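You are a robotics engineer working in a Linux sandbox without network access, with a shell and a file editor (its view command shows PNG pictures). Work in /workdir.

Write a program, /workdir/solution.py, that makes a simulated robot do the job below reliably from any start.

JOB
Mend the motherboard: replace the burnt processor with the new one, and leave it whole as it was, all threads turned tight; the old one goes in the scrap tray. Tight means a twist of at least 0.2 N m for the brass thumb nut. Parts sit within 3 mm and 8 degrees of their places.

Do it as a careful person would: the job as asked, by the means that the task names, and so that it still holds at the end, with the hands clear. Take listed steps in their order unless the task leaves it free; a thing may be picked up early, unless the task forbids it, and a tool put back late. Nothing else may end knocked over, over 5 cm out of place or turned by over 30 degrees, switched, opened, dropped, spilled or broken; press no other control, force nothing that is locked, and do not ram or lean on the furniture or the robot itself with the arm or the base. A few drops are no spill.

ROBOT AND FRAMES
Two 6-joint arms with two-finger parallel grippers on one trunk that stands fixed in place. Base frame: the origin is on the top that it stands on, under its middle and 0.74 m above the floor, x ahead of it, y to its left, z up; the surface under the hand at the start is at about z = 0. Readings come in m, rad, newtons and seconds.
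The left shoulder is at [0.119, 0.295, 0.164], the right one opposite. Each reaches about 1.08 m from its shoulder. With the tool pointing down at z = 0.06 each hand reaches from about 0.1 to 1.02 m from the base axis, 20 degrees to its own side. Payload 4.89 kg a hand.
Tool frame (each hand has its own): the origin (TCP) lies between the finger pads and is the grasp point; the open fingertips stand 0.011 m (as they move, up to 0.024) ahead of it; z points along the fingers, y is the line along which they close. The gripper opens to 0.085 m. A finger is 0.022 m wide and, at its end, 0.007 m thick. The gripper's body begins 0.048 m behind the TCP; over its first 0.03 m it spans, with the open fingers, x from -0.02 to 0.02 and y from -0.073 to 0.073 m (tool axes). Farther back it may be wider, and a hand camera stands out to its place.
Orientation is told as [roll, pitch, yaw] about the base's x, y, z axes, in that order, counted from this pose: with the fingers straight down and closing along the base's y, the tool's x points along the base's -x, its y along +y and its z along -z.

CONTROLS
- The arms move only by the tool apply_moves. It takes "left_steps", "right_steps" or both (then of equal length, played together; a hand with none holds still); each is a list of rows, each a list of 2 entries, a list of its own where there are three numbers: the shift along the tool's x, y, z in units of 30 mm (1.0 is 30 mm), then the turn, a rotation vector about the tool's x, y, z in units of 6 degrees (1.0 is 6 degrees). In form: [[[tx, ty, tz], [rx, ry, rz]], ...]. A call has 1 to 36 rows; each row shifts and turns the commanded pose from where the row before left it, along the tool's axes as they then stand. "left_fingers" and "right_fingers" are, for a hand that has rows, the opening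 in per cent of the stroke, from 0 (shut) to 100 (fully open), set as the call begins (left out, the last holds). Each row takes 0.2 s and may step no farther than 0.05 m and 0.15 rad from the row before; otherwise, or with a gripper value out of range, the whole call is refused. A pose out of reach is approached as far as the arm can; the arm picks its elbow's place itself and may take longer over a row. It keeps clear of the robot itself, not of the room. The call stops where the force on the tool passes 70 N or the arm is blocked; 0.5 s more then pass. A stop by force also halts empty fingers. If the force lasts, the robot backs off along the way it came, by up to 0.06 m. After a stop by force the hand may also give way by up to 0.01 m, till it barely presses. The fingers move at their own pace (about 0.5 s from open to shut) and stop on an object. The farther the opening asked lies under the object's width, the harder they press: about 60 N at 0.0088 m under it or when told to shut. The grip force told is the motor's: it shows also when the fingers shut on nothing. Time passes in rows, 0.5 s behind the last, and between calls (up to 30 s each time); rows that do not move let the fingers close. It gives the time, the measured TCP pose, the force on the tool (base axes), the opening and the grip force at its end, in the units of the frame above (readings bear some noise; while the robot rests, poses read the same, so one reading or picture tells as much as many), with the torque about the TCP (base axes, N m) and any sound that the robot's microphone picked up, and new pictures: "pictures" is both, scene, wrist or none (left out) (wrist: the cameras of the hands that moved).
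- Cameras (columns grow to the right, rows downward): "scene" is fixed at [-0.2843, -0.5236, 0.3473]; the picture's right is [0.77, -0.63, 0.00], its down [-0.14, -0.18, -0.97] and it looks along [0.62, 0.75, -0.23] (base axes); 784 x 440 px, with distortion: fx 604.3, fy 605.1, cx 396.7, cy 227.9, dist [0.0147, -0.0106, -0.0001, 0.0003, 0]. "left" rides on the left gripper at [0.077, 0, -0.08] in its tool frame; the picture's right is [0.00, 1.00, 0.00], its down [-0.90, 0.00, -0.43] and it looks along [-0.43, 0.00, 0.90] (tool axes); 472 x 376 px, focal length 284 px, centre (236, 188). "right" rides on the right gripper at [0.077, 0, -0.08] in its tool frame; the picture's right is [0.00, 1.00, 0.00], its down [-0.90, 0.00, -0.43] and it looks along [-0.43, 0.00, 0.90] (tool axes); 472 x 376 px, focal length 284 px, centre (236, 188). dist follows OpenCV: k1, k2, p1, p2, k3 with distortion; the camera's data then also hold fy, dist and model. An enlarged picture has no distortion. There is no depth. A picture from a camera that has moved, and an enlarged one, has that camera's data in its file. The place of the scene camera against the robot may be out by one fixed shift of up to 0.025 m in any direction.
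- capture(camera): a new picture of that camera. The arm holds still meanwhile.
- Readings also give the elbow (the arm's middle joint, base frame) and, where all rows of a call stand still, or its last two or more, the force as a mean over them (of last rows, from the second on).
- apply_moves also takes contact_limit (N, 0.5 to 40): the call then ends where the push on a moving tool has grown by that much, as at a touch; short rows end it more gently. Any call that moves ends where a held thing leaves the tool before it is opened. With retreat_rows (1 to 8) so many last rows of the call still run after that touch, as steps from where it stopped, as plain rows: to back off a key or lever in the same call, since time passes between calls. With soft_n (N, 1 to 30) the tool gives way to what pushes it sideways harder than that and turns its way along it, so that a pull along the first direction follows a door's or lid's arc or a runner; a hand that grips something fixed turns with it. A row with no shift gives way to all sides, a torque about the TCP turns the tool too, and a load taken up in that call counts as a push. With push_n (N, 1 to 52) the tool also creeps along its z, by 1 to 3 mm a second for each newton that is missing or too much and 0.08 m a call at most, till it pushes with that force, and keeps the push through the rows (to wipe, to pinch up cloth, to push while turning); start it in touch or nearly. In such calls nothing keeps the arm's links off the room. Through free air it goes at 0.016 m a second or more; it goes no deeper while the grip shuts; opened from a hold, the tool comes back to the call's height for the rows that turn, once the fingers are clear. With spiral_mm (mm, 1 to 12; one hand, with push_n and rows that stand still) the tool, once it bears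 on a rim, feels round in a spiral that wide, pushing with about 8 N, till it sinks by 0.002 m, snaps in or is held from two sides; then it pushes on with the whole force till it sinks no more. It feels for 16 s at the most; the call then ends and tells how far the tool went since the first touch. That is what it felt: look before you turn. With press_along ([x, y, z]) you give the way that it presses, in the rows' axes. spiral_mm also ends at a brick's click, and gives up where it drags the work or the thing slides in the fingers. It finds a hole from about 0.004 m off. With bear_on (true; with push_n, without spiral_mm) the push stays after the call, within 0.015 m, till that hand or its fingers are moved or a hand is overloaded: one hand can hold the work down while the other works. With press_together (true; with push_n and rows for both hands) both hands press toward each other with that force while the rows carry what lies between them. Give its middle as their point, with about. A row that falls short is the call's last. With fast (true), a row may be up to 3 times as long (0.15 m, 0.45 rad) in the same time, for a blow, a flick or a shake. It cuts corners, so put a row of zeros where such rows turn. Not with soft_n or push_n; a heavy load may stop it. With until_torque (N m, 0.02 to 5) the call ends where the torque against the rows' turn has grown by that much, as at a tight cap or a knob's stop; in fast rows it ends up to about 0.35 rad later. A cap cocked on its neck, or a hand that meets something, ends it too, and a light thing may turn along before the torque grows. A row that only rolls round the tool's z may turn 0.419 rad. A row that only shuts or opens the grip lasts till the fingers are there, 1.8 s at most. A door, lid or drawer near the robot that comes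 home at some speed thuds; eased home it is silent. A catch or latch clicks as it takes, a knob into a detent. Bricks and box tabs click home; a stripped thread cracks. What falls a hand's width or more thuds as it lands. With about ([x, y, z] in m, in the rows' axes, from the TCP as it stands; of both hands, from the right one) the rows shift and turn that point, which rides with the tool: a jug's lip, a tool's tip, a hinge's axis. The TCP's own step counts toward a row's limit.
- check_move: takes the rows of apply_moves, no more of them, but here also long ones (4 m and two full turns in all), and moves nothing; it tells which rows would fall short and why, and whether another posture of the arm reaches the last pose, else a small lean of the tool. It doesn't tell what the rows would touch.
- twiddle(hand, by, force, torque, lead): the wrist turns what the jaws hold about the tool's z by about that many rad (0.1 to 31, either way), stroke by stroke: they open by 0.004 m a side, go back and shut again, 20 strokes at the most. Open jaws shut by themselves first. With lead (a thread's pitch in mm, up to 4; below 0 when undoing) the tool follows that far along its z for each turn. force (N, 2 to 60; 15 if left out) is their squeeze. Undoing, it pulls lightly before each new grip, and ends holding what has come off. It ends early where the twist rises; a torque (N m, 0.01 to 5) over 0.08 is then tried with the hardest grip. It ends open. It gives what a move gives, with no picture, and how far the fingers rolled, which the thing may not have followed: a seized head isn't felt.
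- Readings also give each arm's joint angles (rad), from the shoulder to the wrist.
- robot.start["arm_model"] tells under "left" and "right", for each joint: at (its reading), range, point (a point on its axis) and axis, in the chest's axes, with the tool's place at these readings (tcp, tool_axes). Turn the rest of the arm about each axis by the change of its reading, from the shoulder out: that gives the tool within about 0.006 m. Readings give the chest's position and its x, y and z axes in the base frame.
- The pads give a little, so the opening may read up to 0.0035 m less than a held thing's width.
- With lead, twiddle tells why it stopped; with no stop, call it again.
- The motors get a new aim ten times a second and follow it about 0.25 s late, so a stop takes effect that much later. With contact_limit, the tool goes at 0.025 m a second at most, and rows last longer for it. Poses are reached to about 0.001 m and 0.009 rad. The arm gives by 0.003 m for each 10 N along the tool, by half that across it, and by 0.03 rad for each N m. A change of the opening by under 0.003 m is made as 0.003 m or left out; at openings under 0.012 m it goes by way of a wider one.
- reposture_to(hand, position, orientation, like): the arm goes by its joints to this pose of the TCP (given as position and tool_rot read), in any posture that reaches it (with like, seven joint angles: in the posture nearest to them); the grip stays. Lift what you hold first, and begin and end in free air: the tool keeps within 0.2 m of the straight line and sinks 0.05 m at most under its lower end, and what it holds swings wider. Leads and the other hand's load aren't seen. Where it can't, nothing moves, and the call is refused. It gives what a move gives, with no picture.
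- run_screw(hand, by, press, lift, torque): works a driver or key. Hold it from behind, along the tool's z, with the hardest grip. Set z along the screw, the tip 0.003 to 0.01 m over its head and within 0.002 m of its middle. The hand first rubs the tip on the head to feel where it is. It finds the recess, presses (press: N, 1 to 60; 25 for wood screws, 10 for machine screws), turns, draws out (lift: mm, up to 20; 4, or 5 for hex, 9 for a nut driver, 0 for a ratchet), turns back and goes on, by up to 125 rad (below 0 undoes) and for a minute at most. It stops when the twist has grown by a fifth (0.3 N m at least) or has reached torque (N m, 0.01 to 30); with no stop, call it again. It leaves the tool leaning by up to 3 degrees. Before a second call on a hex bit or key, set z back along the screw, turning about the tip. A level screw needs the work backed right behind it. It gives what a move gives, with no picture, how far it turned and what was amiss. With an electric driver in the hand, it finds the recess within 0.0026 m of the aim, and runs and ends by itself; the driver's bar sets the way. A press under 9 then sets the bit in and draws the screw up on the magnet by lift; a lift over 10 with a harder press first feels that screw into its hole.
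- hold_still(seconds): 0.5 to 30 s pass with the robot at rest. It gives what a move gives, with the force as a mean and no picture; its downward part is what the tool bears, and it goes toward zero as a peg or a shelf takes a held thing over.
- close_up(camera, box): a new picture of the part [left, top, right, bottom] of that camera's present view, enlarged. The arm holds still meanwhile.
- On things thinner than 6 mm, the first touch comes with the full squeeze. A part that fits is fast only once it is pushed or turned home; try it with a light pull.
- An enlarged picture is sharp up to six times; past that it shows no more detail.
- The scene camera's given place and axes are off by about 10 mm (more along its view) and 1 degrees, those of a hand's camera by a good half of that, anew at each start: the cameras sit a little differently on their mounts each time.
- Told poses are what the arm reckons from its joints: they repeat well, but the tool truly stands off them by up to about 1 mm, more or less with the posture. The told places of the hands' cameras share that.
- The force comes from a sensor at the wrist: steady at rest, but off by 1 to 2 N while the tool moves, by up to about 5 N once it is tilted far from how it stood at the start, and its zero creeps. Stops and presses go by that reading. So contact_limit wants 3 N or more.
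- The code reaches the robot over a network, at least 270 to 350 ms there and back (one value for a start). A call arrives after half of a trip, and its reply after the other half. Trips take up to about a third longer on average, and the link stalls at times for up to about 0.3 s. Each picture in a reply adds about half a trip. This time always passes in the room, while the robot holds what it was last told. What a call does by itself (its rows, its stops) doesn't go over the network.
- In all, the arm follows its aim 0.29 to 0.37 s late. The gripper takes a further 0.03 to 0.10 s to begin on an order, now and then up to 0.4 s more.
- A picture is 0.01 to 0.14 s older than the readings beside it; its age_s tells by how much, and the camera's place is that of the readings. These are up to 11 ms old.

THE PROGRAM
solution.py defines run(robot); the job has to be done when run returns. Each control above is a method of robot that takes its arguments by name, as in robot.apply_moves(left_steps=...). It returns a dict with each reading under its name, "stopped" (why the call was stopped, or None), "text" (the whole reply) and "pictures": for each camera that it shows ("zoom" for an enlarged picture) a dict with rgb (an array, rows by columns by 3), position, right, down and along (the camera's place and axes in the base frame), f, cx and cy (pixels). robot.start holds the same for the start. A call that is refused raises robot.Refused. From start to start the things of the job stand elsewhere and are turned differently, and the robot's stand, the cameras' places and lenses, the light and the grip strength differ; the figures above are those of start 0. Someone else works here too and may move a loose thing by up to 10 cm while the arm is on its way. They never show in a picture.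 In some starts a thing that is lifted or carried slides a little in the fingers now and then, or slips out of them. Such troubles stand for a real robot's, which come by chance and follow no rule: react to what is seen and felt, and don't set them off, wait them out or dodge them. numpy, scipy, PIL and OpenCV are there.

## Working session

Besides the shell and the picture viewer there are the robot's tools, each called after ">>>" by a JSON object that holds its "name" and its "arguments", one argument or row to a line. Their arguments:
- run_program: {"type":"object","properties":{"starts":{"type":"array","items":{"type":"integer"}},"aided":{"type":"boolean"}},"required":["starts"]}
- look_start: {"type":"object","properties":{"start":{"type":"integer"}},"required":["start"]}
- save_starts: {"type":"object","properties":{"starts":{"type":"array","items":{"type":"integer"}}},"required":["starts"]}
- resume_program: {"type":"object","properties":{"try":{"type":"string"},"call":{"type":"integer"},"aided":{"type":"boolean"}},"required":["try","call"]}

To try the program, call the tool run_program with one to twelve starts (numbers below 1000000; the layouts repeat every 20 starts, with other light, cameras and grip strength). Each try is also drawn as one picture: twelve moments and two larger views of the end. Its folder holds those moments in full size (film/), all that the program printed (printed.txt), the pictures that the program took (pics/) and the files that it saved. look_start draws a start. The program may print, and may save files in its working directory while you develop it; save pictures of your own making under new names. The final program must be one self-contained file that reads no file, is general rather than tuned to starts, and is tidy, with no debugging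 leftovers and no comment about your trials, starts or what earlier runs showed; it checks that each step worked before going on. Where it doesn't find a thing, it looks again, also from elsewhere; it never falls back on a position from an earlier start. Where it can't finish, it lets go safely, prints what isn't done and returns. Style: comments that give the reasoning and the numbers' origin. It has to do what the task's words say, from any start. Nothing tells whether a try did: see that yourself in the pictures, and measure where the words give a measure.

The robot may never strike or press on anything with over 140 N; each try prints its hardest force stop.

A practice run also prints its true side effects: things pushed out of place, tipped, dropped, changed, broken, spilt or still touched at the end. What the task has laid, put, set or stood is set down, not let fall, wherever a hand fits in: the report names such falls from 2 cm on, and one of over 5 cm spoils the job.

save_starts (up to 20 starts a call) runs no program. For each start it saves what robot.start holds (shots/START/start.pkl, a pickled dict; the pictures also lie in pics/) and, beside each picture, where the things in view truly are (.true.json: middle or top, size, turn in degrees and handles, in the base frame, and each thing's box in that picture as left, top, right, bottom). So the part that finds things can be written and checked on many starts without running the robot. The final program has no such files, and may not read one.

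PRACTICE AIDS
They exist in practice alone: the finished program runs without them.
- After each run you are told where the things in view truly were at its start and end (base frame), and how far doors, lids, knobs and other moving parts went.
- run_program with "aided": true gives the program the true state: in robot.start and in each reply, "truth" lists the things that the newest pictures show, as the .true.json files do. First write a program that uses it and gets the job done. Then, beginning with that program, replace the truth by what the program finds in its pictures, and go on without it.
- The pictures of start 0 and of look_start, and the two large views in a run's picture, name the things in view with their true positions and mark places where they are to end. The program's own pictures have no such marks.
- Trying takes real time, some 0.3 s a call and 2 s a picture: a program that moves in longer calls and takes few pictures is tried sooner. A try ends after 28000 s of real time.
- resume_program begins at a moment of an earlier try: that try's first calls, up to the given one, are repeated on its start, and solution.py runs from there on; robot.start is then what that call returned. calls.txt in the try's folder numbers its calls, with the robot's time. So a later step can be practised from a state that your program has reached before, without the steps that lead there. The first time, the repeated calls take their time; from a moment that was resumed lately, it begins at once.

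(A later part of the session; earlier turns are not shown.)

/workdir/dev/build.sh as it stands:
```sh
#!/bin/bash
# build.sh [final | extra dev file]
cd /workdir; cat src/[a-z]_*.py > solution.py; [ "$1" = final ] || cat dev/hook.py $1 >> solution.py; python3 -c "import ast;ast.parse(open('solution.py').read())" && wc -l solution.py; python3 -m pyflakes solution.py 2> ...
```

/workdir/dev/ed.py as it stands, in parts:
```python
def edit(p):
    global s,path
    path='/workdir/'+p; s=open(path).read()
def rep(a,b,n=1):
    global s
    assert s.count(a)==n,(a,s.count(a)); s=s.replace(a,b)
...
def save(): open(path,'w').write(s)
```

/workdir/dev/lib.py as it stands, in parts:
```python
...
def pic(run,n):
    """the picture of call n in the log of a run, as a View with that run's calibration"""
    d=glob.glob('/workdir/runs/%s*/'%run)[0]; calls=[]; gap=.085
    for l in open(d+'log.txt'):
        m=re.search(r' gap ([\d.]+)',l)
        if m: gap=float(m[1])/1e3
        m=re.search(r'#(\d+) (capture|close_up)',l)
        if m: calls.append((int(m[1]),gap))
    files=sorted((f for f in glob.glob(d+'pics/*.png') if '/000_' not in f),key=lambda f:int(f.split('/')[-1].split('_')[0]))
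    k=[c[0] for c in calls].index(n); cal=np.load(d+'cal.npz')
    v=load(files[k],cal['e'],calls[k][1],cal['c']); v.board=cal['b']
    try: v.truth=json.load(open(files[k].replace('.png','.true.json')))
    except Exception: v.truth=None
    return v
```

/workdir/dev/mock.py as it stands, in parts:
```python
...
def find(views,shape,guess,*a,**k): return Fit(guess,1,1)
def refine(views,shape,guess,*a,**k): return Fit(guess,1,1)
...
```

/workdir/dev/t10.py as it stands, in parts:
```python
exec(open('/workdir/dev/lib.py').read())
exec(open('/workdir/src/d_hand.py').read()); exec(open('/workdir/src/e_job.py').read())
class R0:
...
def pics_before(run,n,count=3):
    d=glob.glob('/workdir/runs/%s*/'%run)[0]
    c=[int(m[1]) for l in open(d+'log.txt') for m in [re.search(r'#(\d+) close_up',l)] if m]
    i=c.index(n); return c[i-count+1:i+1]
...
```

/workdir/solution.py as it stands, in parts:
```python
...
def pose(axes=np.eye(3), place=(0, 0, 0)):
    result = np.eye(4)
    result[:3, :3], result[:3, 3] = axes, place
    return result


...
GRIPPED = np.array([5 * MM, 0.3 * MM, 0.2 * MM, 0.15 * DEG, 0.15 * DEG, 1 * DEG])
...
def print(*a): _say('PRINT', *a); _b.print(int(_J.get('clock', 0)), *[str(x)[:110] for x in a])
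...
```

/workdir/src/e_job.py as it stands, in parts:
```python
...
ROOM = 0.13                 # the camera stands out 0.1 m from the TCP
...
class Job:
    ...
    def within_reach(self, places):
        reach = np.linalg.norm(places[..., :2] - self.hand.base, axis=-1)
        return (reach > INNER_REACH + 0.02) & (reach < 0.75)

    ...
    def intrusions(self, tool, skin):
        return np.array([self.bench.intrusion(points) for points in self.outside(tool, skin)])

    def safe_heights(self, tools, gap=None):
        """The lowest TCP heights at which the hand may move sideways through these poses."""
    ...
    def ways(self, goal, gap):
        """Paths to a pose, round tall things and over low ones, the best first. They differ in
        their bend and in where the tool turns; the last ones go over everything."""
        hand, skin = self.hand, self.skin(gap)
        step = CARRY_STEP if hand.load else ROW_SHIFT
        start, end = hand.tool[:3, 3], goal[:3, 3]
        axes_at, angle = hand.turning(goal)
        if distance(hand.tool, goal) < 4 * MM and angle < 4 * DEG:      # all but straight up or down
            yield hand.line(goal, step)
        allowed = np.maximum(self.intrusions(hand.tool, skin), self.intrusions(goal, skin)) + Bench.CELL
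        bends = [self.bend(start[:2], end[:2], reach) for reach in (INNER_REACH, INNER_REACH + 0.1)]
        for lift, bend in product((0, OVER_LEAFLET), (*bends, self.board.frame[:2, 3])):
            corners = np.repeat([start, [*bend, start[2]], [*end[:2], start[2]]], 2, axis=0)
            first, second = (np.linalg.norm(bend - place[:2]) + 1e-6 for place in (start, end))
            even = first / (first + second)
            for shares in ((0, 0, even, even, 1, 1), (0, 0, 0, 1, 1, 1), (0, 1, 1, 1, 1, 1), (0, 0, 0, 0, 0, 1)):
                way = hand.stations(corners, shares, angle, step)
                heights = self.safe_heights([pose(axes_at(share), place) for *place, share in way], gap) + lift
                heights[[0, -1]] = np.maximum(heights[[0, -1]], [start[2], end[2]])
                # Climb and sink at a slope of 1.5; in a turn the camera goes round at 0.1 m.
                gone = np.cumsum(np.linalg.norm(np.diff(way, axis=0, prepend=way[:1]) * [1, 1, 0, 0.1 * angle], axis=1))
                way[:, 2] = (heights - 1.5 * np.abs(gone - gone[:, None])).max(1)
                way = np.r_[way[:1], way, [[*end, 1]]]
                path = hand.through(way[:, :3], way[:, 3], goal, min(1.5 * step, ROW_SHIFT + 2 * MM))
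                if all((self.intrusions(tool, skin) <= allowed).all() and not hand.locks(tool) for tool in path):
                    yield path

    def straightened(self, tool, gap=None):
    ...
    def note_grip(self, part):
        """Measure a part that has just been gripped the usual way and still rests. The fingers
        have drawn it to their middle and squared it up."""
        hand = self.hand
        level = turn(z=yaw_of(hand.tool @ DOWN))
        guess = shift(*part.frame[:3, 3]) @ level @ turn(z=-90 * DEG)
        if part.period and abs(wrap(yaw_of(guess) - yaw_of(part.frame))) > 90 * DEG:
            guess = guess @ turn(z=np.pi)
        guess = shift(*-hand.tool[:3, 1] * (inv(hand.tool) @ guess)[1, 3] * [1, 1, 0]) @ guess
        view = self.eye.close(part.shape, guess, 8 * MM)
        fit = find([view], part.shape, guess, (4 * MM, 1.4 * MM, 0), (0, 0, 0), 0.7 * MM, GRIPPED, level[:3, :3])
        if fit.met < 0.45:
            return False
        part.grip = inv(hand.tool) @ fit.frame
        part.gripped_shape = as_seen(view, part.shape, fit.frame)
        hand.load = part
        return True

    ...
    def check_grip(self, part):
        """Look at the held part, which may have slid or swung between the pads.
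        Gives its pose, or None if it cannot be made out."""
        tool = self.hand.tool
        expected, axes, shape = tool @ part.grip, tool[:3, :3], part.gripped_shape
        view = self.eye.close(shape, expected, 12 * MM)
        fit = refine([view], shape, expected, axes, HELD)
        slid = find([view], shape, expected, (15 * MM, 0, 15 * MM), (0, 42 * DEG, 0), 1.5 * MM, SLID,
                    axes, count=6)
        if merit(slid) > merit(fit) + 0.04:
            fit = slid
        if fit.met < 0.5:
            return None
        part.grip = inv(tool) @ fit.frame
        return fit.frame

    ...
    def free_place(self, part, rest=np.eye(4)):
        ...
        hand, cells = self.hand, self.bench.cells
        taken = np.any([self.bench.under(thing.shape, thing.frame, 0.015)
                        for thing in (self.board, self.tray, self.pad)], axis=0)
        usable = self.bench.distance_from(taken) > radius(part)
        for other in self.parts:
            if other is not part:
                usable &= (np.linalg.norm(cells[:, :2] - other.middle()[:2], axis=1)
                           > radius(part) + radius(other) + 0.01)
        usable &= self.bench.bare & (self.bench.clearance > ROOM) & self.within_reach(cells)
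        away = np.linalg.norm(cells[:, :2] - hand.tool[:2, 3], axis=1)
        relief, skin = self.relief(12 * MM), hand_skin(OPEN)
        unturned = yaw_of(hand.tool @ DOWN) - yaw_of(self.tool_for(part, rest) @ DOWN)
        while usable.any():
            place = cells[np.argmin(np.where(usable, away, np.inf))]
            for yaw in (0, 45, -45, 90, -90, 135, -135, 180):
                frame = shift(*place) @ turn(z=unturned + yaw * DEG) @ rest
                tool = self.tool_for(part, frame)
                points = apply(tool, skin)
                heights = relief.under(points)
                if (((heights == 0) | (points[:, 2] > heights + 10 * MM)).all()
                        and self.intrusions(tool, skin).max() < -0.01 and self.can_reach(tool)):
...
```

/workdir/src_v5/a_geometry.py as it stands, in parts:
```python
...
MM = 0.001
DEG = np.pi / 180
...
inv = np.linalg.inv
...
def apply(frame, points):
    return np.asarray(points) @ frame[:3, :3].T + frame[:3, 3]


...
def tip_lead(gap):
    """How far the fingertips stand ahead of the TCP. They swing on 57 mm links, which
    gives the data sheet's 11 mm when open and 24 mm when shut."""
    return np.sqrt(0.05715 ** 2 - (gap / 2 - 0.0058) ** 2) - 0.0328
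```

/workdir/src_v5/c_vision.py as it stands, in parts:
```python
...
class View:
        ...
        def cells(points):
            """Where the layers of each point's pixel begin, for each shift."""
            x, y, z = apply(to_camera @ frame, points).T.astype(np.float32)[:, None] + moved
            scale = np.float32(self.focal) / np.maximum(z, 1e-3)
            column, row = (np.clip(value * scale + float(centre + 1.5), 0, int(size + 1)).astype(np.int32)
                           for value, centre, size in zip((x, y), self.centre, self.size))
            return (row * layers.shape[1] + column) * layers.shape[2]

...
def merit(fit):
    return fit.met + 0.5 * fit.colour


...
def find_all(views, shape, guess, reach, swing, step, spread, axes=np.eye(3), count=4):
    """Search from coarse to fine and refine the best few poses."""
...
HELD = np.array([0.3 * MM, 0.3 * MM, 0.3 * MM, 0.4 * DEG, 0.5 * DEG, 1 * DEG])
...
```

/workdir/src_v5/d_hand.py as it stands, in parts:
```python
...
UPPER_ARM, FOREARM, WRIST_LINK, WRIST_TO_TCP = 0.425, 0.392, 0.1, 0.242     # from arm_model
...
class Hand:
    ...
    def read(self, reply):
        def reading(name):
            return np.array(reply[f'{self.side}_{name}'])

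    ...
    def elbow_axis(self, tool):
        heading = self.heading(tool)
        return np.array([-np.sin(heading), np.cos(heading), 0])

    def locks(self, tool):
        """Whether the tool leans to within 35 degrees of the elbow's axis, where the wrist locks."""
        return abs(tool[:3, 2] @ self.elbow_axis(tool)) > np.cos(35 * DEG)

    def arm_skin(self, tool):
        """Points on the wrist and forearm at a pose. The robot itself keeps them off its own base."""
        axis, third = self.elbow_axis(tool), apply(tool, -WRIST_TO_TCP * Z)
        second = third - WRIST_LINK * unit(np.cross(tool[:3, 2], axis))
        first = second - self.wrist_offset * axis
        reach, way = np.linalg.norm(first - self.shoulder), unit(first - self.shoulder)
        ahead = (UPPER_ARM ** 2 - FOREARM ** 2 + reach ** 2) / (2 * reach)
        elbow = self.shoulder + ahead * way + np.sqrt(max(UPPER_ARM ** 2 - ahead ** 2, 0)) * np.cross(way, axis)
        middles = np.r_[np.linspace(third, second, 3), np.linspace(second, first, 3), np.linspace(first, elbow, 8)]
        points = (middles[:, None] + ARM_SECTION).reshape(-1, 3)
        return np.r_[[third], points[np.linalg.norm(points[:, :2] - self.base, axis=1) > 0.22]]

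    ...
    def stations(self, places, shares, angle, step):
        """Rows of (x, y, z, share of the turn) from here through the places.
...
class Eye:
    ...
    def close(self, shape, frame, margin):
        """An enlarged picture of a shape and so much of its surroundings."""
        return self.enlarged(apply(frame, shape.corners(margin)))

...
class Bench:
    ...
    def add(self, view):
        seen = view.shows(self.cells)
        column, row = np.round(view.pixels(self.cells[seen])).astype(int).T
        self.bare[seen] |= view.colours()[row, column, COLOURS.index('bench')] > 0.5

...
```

View /workdir/pics/m.png

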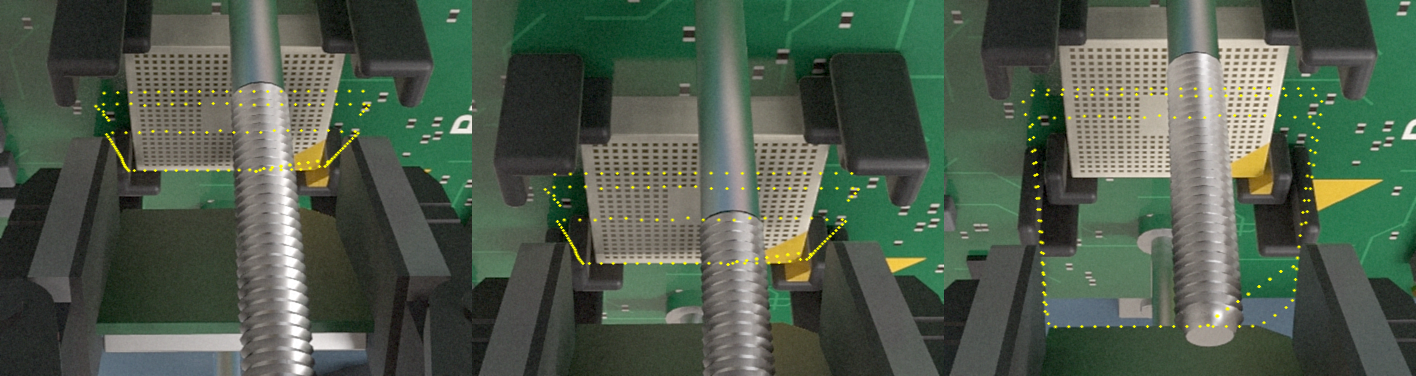

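```bash
cd /workdir; cp -r src src_v6; cat > /tmp/e1.py <<'E'
exec(open('/workdir/dev/ed.py').read())
edit('src/e_job.py')
rep('''        tool = self.hand.tool
        expected, axes, shape = tool @ part.grip, tool[:3, :3], part.gripped_shape
        view = self.eye.close(shape, expected, 12 * MM)
        fit = refine([view], shape, expected, axes, HELD)
        slid = find([view], shape, expected, (15 * MM, 0, 15 * MM), (0, 42 * DEG, 0), 1.5 * MM, SLID,
                    axes, count=6)
        if merit(slid) > merit(fit) + 0.04:
            fit = slid
''','''        def is_between_pads(fit):       # unlike the socket below, which looks like a processor
            x, _, z = apply(inv(tool) @ fit.frame, shape.points).T
            return ((np.abs(x) < 12 * MM) & (z < tip_lead(part.width))).any()

        tool = self.hand.tool
        expected, axes, shape = tool @ part.grip, tool[:3, :3], part.gripped_shape
        view = self.eye.close(shape, expected, 12 * MM)
        fit = refine([view], shape, expected, axes, HELD)
        others = find_all([view], shape, expected, (15 * MM, 0, 15 * MM), (0, 60 * DEG, 0), 1.5 * MM,
                          SLID, axes, count=8)
        slid = max(filter(is_between_pads, others), key=merit, default=fit)
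        if merit(slid) > merit(fit) + 0.04:
            fit = slid
''')
rep('''        usable &= self.bench.bare & (self.bench.clearance > ROOM) & self.within_reach(cells)
        away =''','''        usable &= self.bench.bare & (self.bench.clearance > ROOM) & self.within_reach(cells)
        idle = self.idle_hand       # the robot keeps the camera some way off the other shoulder
        housing = idle.base + idle.wrist_offset * idle.elbow_axis(idle.tool)[:2]
        usable &= np.linalg.norm(cells[:, :2] - housing, axis=1) > 0.22
        away =''')
save()
E
python3 /tmp/e1.py; dev/build.sh; python3 dev/mock.py 4 | tail -5; awk 'length>110{print FILENAME": "FNR": "length}' src/*.py
```

```text
2101 solution.py
763 The motherboard is mended.
766 done 766.800000000017
src/d_hand.py: 70: 112
src/d_hand.py: 71: 115
src/e_job.py: 373: 113
src/e_job.py: 375: 111
src/e_job.py: 378: 120
src/e_job.py: 382: 113
src/e_job.py: 457: 113
```

```bash
cd /workdir; cat > /tmp/e2.py <<'E'
exec(open('/workdir/dev/ed.py').read())
edit('src/d_hand.py')
rep('''        elbow = self.shoulder + ahead * way + np.sqrt(max(UPPER_ARM ** 2 - ahead ** 2, 0)) * np.cross(way, axis)
        middles = np.r_[np.linspace(third, second, 3), np.linspace(second, first, 3), np.linspace(first, elbow, 8)]
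''','''        aside = np.sqrt(max(UPPER_ARM ** 2 - ahead ** 2, 0))
        elbow = self.shoulder + ahead * way + aside * np.cross(way, axis)
        links = (third, second, 3), (second, first, 3), (first, elbow, 8)
        middles = np.concatenate([np.linspace(*link) for link in links])
''')
save()
edit('src/e_job.py')
rep('''            for shares in ((0, 0, even, even, 1, 1), (0, 0, 0, 1, 1, 1), (0, 1, 1, 1, 1, 1), (0, 0, 0, 0, 0, 1)):
                way = hand.stations(corners, shares, angle, step)
                heights = self.safe_heights([pose(axes_at(share), place) for *place, share in way], gap) + lift
''','''            for shares in ((0, 0, even, even, 1, 1), (0, 0, 0, 1, 1, 1),
                           (0, 1, 1, 1, 1, 1), (0, 0, 0, 0, 0, 1)):
                way = hand.stations(corners, shares, angle, step)
                tools = [pose(axes_at(share), place) for *place, share in way]
                heights = self.safe_heights(tools, gap) + lift
''')
rep('''                gone = np.cumsum(np.linalg.norm(np.diff(way, axis=0, prepend=way[:1]) * [1, 1, 0, 0.1 * angle], axis=1))
''','''                legs = np.diff(way, axis=0, prepend=way[:1]) * [1, 1, 0, 0.1 * angle]
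                gone = np.cumsum(np.linalg.norm(legs, axis=1))
''')
rep('''                if all((self.intrusions(tool, skin) <= allowed).all() and not hand.locks(tool) for tool in path):
''','''                if all((self.intrusions(tool, skin) <= allowed).all() and not hand.locks(tool)
                       for tool in path):
''')
rep('''        fit = find([view], part.shape, guess, (4 * MM, 1.4 * MM, 0), (0, 0, 0), 0.7 * MM, GRIPPED, level[:3, :3])
''','''        fit = find([view], part.shape, guess, (4 * MM, 1.4 * MM, 0), (0, 0, 0), 0.7 * MM, GRIPPED,
                   level[:3, :3])
''')
save()
E
python3 /tmp/e2.py; dev/build.sh; python3 dev/mock.py 4 | tail -2; dev/build.sh final; awk 'length>110{print FILENAME": "FNR": "length}' src/*.py; python3 - <<'E'
import re,ast
s=open('/workdir/solution.py').read()
t=ast.parse(s)
names=set()
for n in ast.walk(t):
    if isinstance(n,(ast.FunctionDef,ast.ClassDef)): names.add(n.name)
    if isinstance(n,ast.Name) and isinstance(n.ctx,ast.Store): names.add(n.id)
    if isinstance(n,ast.Attribute) and isinstance(n.ctx,ast.Store): names.add(n.attr)
for k in sorted(names):
    if len(re.findall(r'\b%s\b'%k,s))<2: print('once',k)
E
grep -n "moment" solution.py
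```

```text
2108 solution.py
763 The motherboard is mended.
766 done 766.800000000017
2034 solution.py
769:        self.force, self.moment = reading('wrist_force'), reading('moment')
```

```bash
cd /workdir; python3 - <<'E'
exec(open('/workdir/dev/ed.py').read())
edit('src/d_hand.py')
rep("        self.force, self.moment = reading('wrist_force'), reading('moment')\n","        self.force = reading('wrist_force')\n")
save()
E
dev/build.sh; python3 dev/mock.py 4 | tail -1; dev/build.sh final; cp solution.py final_v1.py
```

```text
2108 solution.py
766 done 766.800000000017
2034 solution.py
```

>>> {"name": "run_program", "arguments": {
  "starts": [100,101,102,103,104,105]
}}

```text
start 100: the program ran to its end; ended at 1061 s after 598 calls; force stops 0; side effects: none; picture: runs/029_start100/film.png
truly, at the start (base frame, m): new processor middle [0.105, -0.071, 0.019], turned -55.0 degrees; heat sink middle [0.165, 0.15, 0.044], turned -90.0 degrees; clamp bar middle [0.165, 0.15, 0.06], turned -90.0 degrees; brass thumb nut middle [0.165, 0.2, 0.073], turned -90.0 degrees; brass thumb nut middle [0.165, 0.1, 0.073], turned -90.0 degrees; cooling fan middle [0.165, 0.15, 0.083], turned -90.0 degrees; scrap tray inside top [0.25, -0.12, 0.004], turned -90.0 degrees; cooler leaflet middle [0.414, 0.262, 0.133], turned -86.0 degrees; scrap tray middle [0.25, -0.12, 0.013], turned -90.0 degrees
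truly, at the end (base frame, m): heat sink middle [0.165, 0.15, 0.045], turned -90.0 degrees; clamp bar middle [0.165, 0.15, 0.061], turned -90.0 degrees; brass thumb nut middle [0.165, 0.2, 0.073], turned -132.0 degrees; brass thumb nut middle [0.165, 0.1, 0.073], turned -134.0 degrees; cooling fan middle [0.165, 0.15, 0.083], turned -90.0 degrees; burnt processor middle [0.25, -0.12, 0.007], turned 0.0 degrees; scrap tray inside top [0.25, -0.12, 0.004], turned -90.0 degrees; scrap tray middle [0.25, -0.12, 0.013], turned -90.0 degrees; pink pad middle [0.105, -0.071, 0.008], turned -55.0 degrees; cooler leaflet middle [0.414, 0.262, 0.133], turned -86.0 degrees
The motherboard is mended.

start 101: the program ran to its end; ended at 3256 s after 1252 calls; force stops 0; side effects: none; picture: runs/029_start101/film.png
truly, at the start (base frame, m): new processor middle [0.089, -0.095, 0.019], turned -108.0 degrees; heat sink middle [0.165, 0.05, 0.044], turned -90.0 degrees; clamp bar middle [0.165, 0.05, 0.06], turned -90.0 degrees; brass thumb nut middle [0.165, 0.1, 0.073], turned -90.0 degrees; brass thumb nut middle [0.165, 0.0, 0.073], turned -90.0 degrees; cooling fan middle [0.165, 0.05, 0.083], turned -90.0 degrees; scrap tray inside top [0.25, -0.22, 0.004], turned -90.0 degrees; cooler leaflet middle [0.421, 0.094, 0.133], turned -97.0 degrees
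truly, at the end (base frame, m): new processor middle [0.072, -0.094, 0.019], turned -110.0 degrees; clamp bar middle [0.45, -0.37, 0.005], turned -90.0 degrees; brass thumb nut middle [0.48, -0.26, 0.008], turned 71.0 degrees; cooling fan middle [0.37, -0.25, 0.015], turned -90.0 degrees; burnt processor middle [0.165, 0.05, 0.029], turned -90.0 degrees; scrap tray inside top [0.249, -0.22, 0.004], turned -90.0 degrees; cooler leaflet middle [0.421, 0.094, 0.133], turned -97.0 degrees
The heat sink has slipped out of the fingers.
Looking for the heat sink.
Looking for the heat sink.
Looking for the heat sink.
Looking for the heat sink.
Stopped: cannot find the heat sink. Not done: the heat sink taken off; the burnt processor laid in the scrap tray; the new processor put on; the heat sink put on; the clamp bar put on; the first thumb nut screwed on; the second thumb nut screwed on; the thumb nuts turned tight; the fan pushed on; the scrap tray checked.

start 102: the program ran to its end; ended at 1098 s after 581 calls; force stops 0; side effects: none; picture: runs/029_start102/film.png
truly, at the start (base frame, m): new processor middle [0.029, -0.203, 0.019], turned -59.0 degrees; heat sink middle [0.165, -0.05, 0.044], turned -90.0 degrees; clamp bar middle [0.165, -0.05, 0.06], turned -90.0 degrees; brass thumb nut middle [0.165, 0.0, 0.073], turned -90.0 degrees; brass thumb nut middle [0.165, -0.1, 0.073], turned -90.0 degrees; cooling fan middle [0.165, -0.05, 0.083], turned -90.0 degrees; scrap tray inside top [0.238, -0.237, 0.004], turned 80.0 degrees; cooler leaflet middle [0.497, -0.058, 0.133], turned -110.0 degrees; scrap tray middle [0.238, -0.237, 0.013], turned 80.0 degrees
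truly, at the end (base frame, m): heat sink middle [0.165, -0.05, 0.045], turned -90.0 degrees; clamp bar middle [0.165, -0.049, 0.06], turned -90.0 degrees; brass thumb nut middle [0.165, 0.0, 0.073], turned -3.0 degrees; brass thumb nut middle [0.165, -0.1, 0.073], turned 138.0 degrees; cooling fan middle [0.165, -0.05, 0.083], turned -90.0 degrees; burnt processor middle [0.238, -0.238, 0.007], turned -9.0 degrees; scrap tray inside top [0.238, -0.237, 0.004], turned 80.0 degrees; scrap tray middle [0.238, -0.237, 0.013], turned 80.0 degrees; pink pad middle [0.03, -0.202, 0.008], turned -59.0 degrees; cooler leaflet middle [0.497, -0.058, 0.133], turned -110.0 degrees
Looking for the heat sink.
The motherboard is mended.

start 103: the program ran to its end; ended at 1038 s after 554 calls; force stops 0; side effects: none; picture: runs/029_start103/film.png
truly, at the start (base frame, m): new processor middle [0.068, -0.111, 0.019], turned -93.0 degrees; heat sink middle [0.165, 0.05, 0.044], turned -90.0 degrees; clamp bar middle [0.165, 0.05, 0.06], turned -90.0 degrees; brass thumb nut middle [0.165, 0.1, 0.073], turned -90.0 degrees; brass thumb nut middle [0.165, 0.0, 0.073], turned -90.0 degrees; cooling fan middle [0.165, 0.05, 0.083], turned -90.0 degrees; scrap tray inside top [0.25, -0.22, 0.004], turned -90.0 degrees; cooler leaflet middle [0.506, -0.055, 0.133], turned -100.0 degrees
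truly, at the end (base frame, m): heat sink middle [0.165, 0.05, 0.045], turned -90.0 degrees; clamp bar middle [0.165, 0.05, 0.061], turned -90.0 degrees; brass thumb nut middle [0.165, 0.1, 0.073], turned -72.0 degrees; brass thumb nut middle [0.165, 0.0, 0.074], turned -65.0 degrees; cooling fan middle [0.165, 0.05, 0.083], turned -90.0 degrees; burnt processor middle [0.25, -0.22, 0.007], turned -179.0 degrees; scrap tray inside top [0.25, -0.22, 0.004], turned -90.0 degrees; scrap tray middle [0.25, -0.22, 0.013], turned -90.0 degrees; pink pad middle [0.068, -0.111, 0.008], turned -93.0 degrees; cooler leaflet middle [0.506, -0.055, 0.133], turned -100.0 degrees
The motherboard is mended.

start 104: the program ran to its end; ended at 1251 s after 659 calls; force stops 0; side effects: none; picture: runs/029_start104/film.png
truly, at the start (base frame, m): new processor middle [0.063, -0.121, 0.019], turned -81.0 degrees; heat sink middle [0.165, 0.05, 0.044], turned -90.0 degrees; clamp bar middle [0.165, 0.05, 0.06], turned -90.0 degrees; brass thumb nut middle [0.165, 0.1, 0.073], turned -90.0 degrees; brass thumb nut middle [0.165, 0.0, 0.073], turned -90.0 degrees; cooling fan middle [0.165, 0.05, 0.083], turned -90.0 degrees; scrap tray inside top [0.25, -0.22, 0.004], turned -90.0 degrees; cooler leaflet middle [0.454, 0.13, 0.133], turned -86.0 degrees; scrap tray middle [0.25, -0.22, 0.013], turned -90.0 degrees
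truly, at the end (base frame, m): heat sink middle [0.165, 0.05, 0.044], turned -90.0 degrees; clamp bar middle [0.165, 0.05, 0.06], turned -90.0 degrees; brass thumb nut middle [0.165, 0.1, 0.073], turned 35.0 degrees; brass thumb nut middle [0.165, 0.0, 0.073], turned 109.0 degrees; cooling fan middle [0.165, 0.05, 0.083], turned -90.0 degrees; burnt processor middle [0.25, -0.22, 0.007], turned -180.0 degrees; scrap tray inside top [0.25, -0.22, 0.004], turned -90.0 degrees; scrap tray middle [0.25, -0.22, 0.013], turned -90.0 degrees; pink pad middle [0.063, -0.121, 0.008], turned -81.0 degrees; cooler leaflet middle [0.454, 0.13, 0.133], turned -86.0 degrees
Looking for the heat sink.
Looking for the new processor.
The clamp bar has slipped out of the fingers.
Looking for the clamp bar.
The motherboard is mended.

start 105: the program ran to its end; ended at 1191 s after 623 calls; force stops 0; side effects: none; picture: runs/029_start105/film.png
truly, at the start (base frame, m): new processor middle [0.017, -0.188, 0.019], turned -76.0 degrees; heat sink middle [0.165, -0.05, 0.044], turned -90.0 degrees; clamp bar middle [0.165, -0.05, 0.06], turned -90.0 degrees; brass thumb nut middle [0.165, 0.0, 0.073], turned -90.0 degrees; brass thumb nut middle [0.165, -0.1, 0.073], turned -90.0 degrees; cooling fan middle [0.165, -0.05, 0.083], turned -90.0 degrees; scrap tray inside top [0.25, -0.32, 0.004], turned -90.0 degrees; cooler leaflet middle [0.468, -0.057, 0.133], turned -96.0 degrees
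truly, at the end (base frame, m): heat sink middle [0.165, -0.05, 0.045], turned -90.0 degrees; clamp bar middle [0.164, -0.049, 0.06], turned -90.0 degrees; brass thumb nut middle [0.165, 0.0, 0.073], turned -4.0 degrees; brass thumb nut middle [0.165, -0.1, 0.073], turned 180.0 degrees; cooling fan middle [0.165, -0.05, 0.083], turned -90.0 degrees; burnt processor middle [0.251, -0.319, 0.007], turned 180.0 degrees; scrap tray inside top [0.25, -0.32, 0.004], turned -90.0 degrees; scrap tray middle [0.25, -0.32, 0.013], turned -90.0 degrees; cooler leaflet middle [0.468, -0.057, 0.133], turned -96.0 degrees; pink pad middle [0.017, -0.188, 0.008], turned -75.0 degrees
Looking for the new processor.
The motherboard is mended.
```

View /workdir/runs/029_start101/film.png

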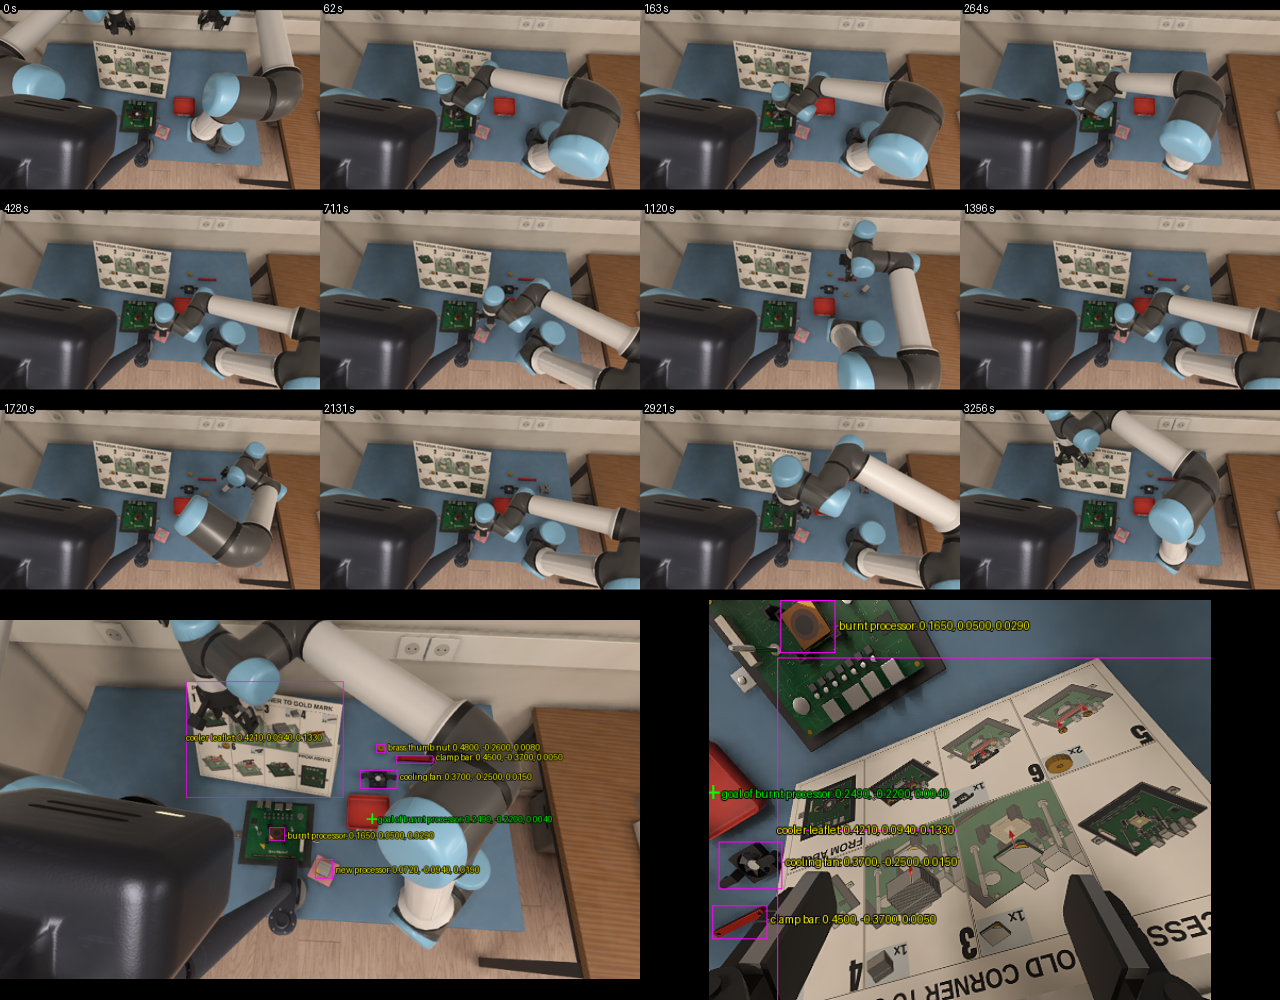

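```bash
cd /workdir; ls runs/029_start101 runs/029_start101/film; ls runs/029_start101/pics | wc -l; head -5 runs/029_start101/calls.txt | cut -c1-250; cat runs/029_start101/printed.txt | cut -c1-200
```

```text
runs/029_start101:
calls.txt
film
film.png
pics
printed.txt
solution.py

runs/029_start101/film:
00_0s.png
01_62s.png
02_163s.png
03_264s.png
04_428s.png
05_711s.png
06_1120s.png
07_1396s.png
08_1720s.png
09_2131s.png
10_2921s.png
11_3256s.png
482
1 1.8 s apply_moves
2 3.5 s apply_moves
3 5.0 s apply_moves
4 8.5 s apply_moves
5 8.8 s capture
The heat sink has slipped out of the fingers.
Looking for the heat sink.
Looking for the heat sink.
Looking for the heat sink.
Looking for the heat sink.
Stopped: cannot find the heat sink. Not done: the heat sink taken off; the burnt processor laid in the scrap tray; the new processor put on; the heat sink put on; the clamp bar put on; the first thumb
```

```bash
cd /workdir; ls runs/029_start101/pics | grep png | tr '\n' ' ' | cut -c1-1500; echo; grep -n "capture\|close_up" runs/029_start101/calls.txt | awk '{printf "%s:%s:%s ", NR,$2,substr($4,1,2)}' | fold -w 200; cat runs/029_start101/pics/050_*.json
```

```text
000_left.png 000_right.png 000_scene.png 006_right.png 008_right.png 011_right.png 016_right.png 020_right.png 023_right.png 027_right.png 030_right.png 034_right.png 037_right.png 041_right.png 044_right.png 049_zoom.png 057_zoom.png 070_zoom.png 078_zoom.png 1002_zoom.png 1006_zoom.png 1010_zoom.png 1014_zoom.png 1018_zoom.png 1024_zoom.png 1076_right.png 1081_zoom.png 1085_zoom.png 1089_zoom.png 1093_zoom.png 1097_zoom.png 1101_zoom.png 1105_zoom.png 1109_zoom.png 1113_zoom.png 1117_right.png 1122_right.png 1126_zoom.png 1130_zoom.png 1134_zoom.png 1138_right.png 1142_zoom.png 1146_zoom.png 1150_zoom.png 1154_right.png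 1158_zoom.png 1162_zoom.png 1166_zoom.png 1171_zoom.png 1175_zoom.png 1179_zoom.png 1183_zoom.png 1187_zoom.png 1191_zoom.png 1195_right.png 1199_zoom.png 1203_zoom.png 1207_zoom.png 1211_zoom.png 1215_zoom.png 121_zoom.png 1221_zoom.png 1226_zoom.png 1230_zoom.png 1235_zoom.png 1239_right.png 1243_zoom.png 1247_zoom.png 1251_zoom.png 1255_zoom.png 1259_zoom.png 1264_zoom.png 1269_right.png 1273_zoom.png 1277_zoom.png 1281_zoom.png 1285_zoom.png 1289_zoom.png 1293_zoom.png 1297_right.png 1301_zoom.png 1305_zoom.png 1309_zoom.png 1313_zoom.png 1317_zoom.png 1321_zoom.png 134_zoom.png 142_zoom.png 184_zoom.png 197_zoom.png 202_zoom.png 209_zoom.png 222_zoom.png 226_zoom.png 234_zoom.png 243_right.png 248_zoom.png 252_zoom.png 256_zoom.png 261_zoom.png 265_zoom.png 269_zoom.png 275_zoom.png 279_zoom.png 283_zoom.png 288_zoom.png 292_zoom.png 296_zoom.png 301_ri

1:8.8:ca 2:12.0:ca 3:14.7:ca 4:23.8:ca 5:28.3:ca 6:31.0:ca 7:36.2:ca 8:39.1:ca 9:43.6:ca 10:46.4:ca 11:50.9:ca 12:53.5:ca 13:62.2:cl 14:69.8:cl 15:89.1:cl 16:101.1:cl 17:182.3:cl 18:202.7:cl 19:216.2:
cl 20:299.0:cl 21:322.5:cl 22:329.3:cl 23:337.4:cl 24:360.3:cl 25:367.1:cl 26:374.8:cl 27:385.9:ca 28:396.3:cl 29:403.1:cl 30:412.2:cl 31:433.0:cl 32:439.7:cl 33:444.9:cl 34:466.3:cl 35:471.7:cl 36:48
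0.8:cl 37:502.8:cl 38:509.5:cl 39:518.7:cl 40:543.1:ca 41:556.3:cl 42:561.4:cl 43:567.7:cl 44:593.5:cl 45:598.6:cl 46:604.8:cl 47:627.5:cl 48:634.1:cl 49:639.3:cl 50:665.9:ca 51:677.1:cl 52:683.8:cl 5
3:693.0:cl 54:716.7:ca 55:728.7:cl 56:735.4:cl 57:740.5:cl 58:766.9:cl 59:773.7:cl 60:782.8:cl 61:808.2:cl 62:814.9:cl 63:820.0:cl 64:846.6:cl 65:853.3:cl 66:862.5:cl 67:933.4:ca 68:944.8:cl 69:951.6:
cl 70:956.8:cl 71:984.4:cl 72:991.1:cl 73:1000.3:cl 74:1025.3:cl 75:1032.1:cl 76:1039.6:cl 77:1069.1:ca 78:1081.0:cl 79:1087.7:cl 80:1092.9:cl 81:1120.2:ca 82:1134.2:cl 83:1139.3:cl 84:1150.0:cl 85:11
75.2:cl 86:1181.9:cl 87:1191.0:cl 88:1216.4:ca 89:1228.4:cl 90:1235.1:cl 91:1244.2:cl 92:1268.9:cl 93:1275.6:cl 94:1283.1:cl 95:1313.2:ca 96:1326.2:cl 97:1331.3:cl 98:1337.3:cl 99:1361.2:cl 100:1368.0
:cl 101:1377.1:cl 102:1401.5:ca 103:1414.2:cl 104:1422.4:cl 105:1428.1:cl 106:1452.7:ca 107:1463.7:cl 108:1470.4:cl 109:1475.5:cl 110:1507.4:cl 111:1519.0:cl 112:1524.2:cl 113:1547.7:ca 114:1560.4:cl 
115:1572.3:cl 116:1578.0:cl 117:1602.6:cl 118:1609.4:cl 119:1614.5:cl 120:1641.2:ca 121:1654.3:cl 122:1688.8:cl 123:1700.3:ca 124:1712.5:cl 125:1719.2:cl 126:1726.8:cl 127:1795.0:ca 128:1806.2:cl 129:
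1812.9:cl 130:1818.1:cl 131:1844.5:cl 132:1851.2:cl 133:1858.6:cl 134:1888.7:ca 135:1899.4:cl 136:1906.1:cl 137:1913.6:cl 138:1944.3:ca 139:1957.2:ca 140:1971.1:cl 141:1976.2:cl 142:1986.9:cl 143:2008
.8:cl 144:2015.4:cl 145:2024.5:cl 146:2048.6:ca 147:2061.5:cl 148:2066.7:cl 149:2072.7:cl 150:2096.1:cl 151:2102.8:cl 152:2111.9:cl 153:2136.1:cl 154:2142.8:cl 155:2151.9:cl 156:2175.8:ca 157:2187.0:c
a 158:2197.9:cl 159:2204.7:cl 160:2209.9:cl 161:2232.2:cl 162:2237.6:cl 163:2246.5:cl 164:2268.3:ca 165:2279.8:cl 166:2291.4:cl 167:2297.1:cl 168:2321.4:cl 169:2328.1:cl 170:2333.2:cl 171:2360.5:ca 17
2:2373.8:cl 173:2378.5:cl 174:2387.9:cl 175:2414.5:cl 176:2421.3:cl 177:2430.5:cl 178:2456.4:cl 179:2485.1:ca 180:2497.6:cl 181:2504.2:cl 182:2509.4:cl 183:2537.2:cl 184:2544.0:cl 185:2549.1:cl 186:25
77.6:cl 187:2584.2:cl 188:2591.7:cl 189:2619.5:ca 190:2630.8:ca 191:2642.8:cl 192:2649.6:cl 193:2654.7:cl 194:2679.7:ca 195:2691.6:cl 196:2698.4:cl 197:2703.4:cl 198:2728.7:ca 199:2740.7:cl 200:2747.4
:cl 201:2752.5:cl 202:2780.2:cl 203:2786.9:cl 204:2791.9:cl 205:2819.3:cl 206:2826.1:cl 207:2831.2:cl 208:2856.6:ca 209:2868.4:cl 210:2875.0:cl 211:2884.1:cl 212:2906.4:cl 213:2912.3:cl 214:2925.9:cl 
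215:2954.6:cl 216:2960.5:cl 217:2973.2:cl 218:2996.2:ca 219:3007.8:cl 220:3014.6:cl 221:3019.8:cl 222:3044.1:cl 223:3050.0:cl 224:3062.9:cl 225:3086.6:ca 226:3098.1:cl 227:3104.8:cl 228:3109.9:cl 229:
3134.1:cl 230:3140.8:cl 231:3145.9:cl 232:3169.4:ca 233:3181.4:cl 234:3188.2:cl 235:3197.3:cl 236:3221.0:cl 237:3229.5:cl 238:3236.5:cl cat: 'runs/029_start101/pics/050_*.json': No such file or directory
```

```bash
cd /workdir; cat > dev/seq.py <<'E'
"""seq.py RUN first last cols scale : the run's k-th pictures in order, with time"""
import sys,glob,cv2,numpy as np
d=glob.glob('/workdir/runs/%s*/'%sys.argv[1])[0]
files=sorted((f for f in glob.glob(d+'pics/*.png') if '/000_' not in f),key=lambda f:int(f.split('/')[-1].split('_')[0]))
times=[l.split()[:2] for l in open(d+'calls.txt') if 'capture' in l or 'close_up' in l]
ks=[]
for a in sys.argv[2].split(','):
    a=a.split('-'); ks+=range(int(a[0]),int(a[-1])+1)
cols,sc=int(sys.argv[3]),float(sys.argv[4]); ims=[]
for k in ks:
    if k>len(files): break
    im=cv2.imread(files[k-1]); im=(255*(im/255.)**.75).astype(np.uint8); im=cv2.resize(im,(int(472*sc),int(376*sc)),interpolation=cv2.INTER_AREA)
    cv2.putText(im,'%d #%s %ss'%(k,times[k-1][0],times[k-1][1]),(3,12),0,.42,(0,255,255)); ims.append(im)
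H,W=ims[0].shape[:2]; M=np.zeros(((len(ims)+cols-1)//cols*H,cols*W,3),np.uint8)
for k,i in enumerate(ims): M[k//cols*H:k//cols*H+H,k%cols*W:k%cols*W+W]=i
cv2.imwrite('/workdir/pics/m.png',M)
E
python3 dev/seq.py 029_start101 25-60 6 0.5
```

```text
(no output)
```

View /workdir/pics/m.png

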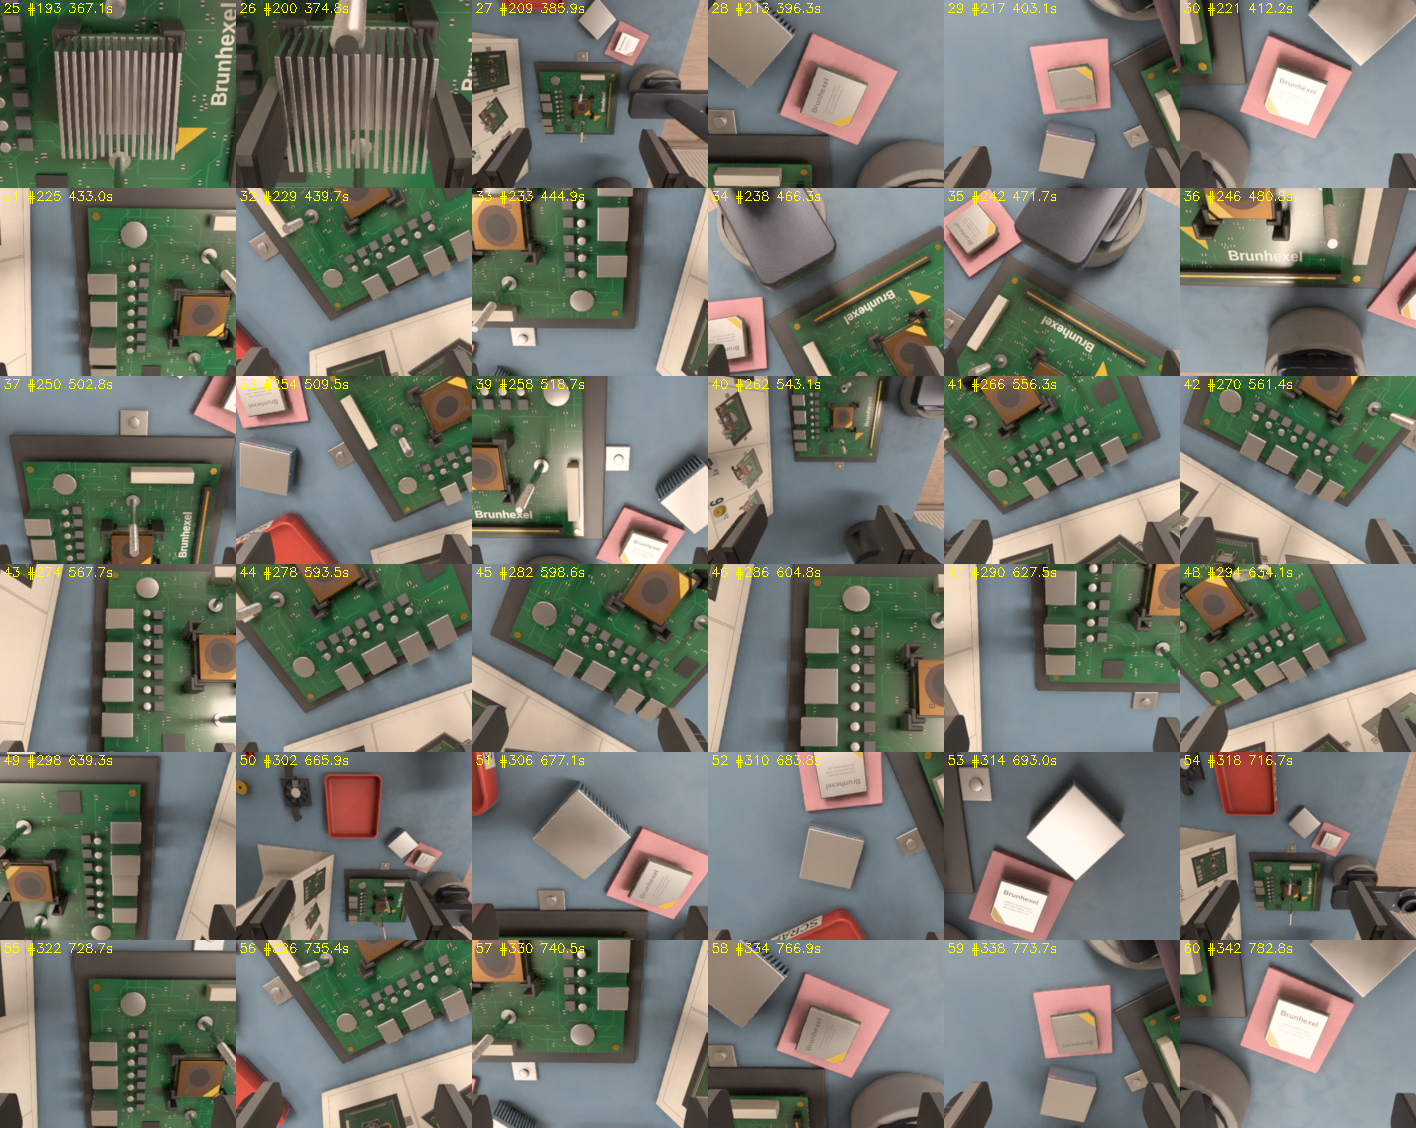

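```bash
cd /workdir; python3 dev/seq.py 029_start101 64-87,120-131 6 0.5
```

```text
(no output)
```

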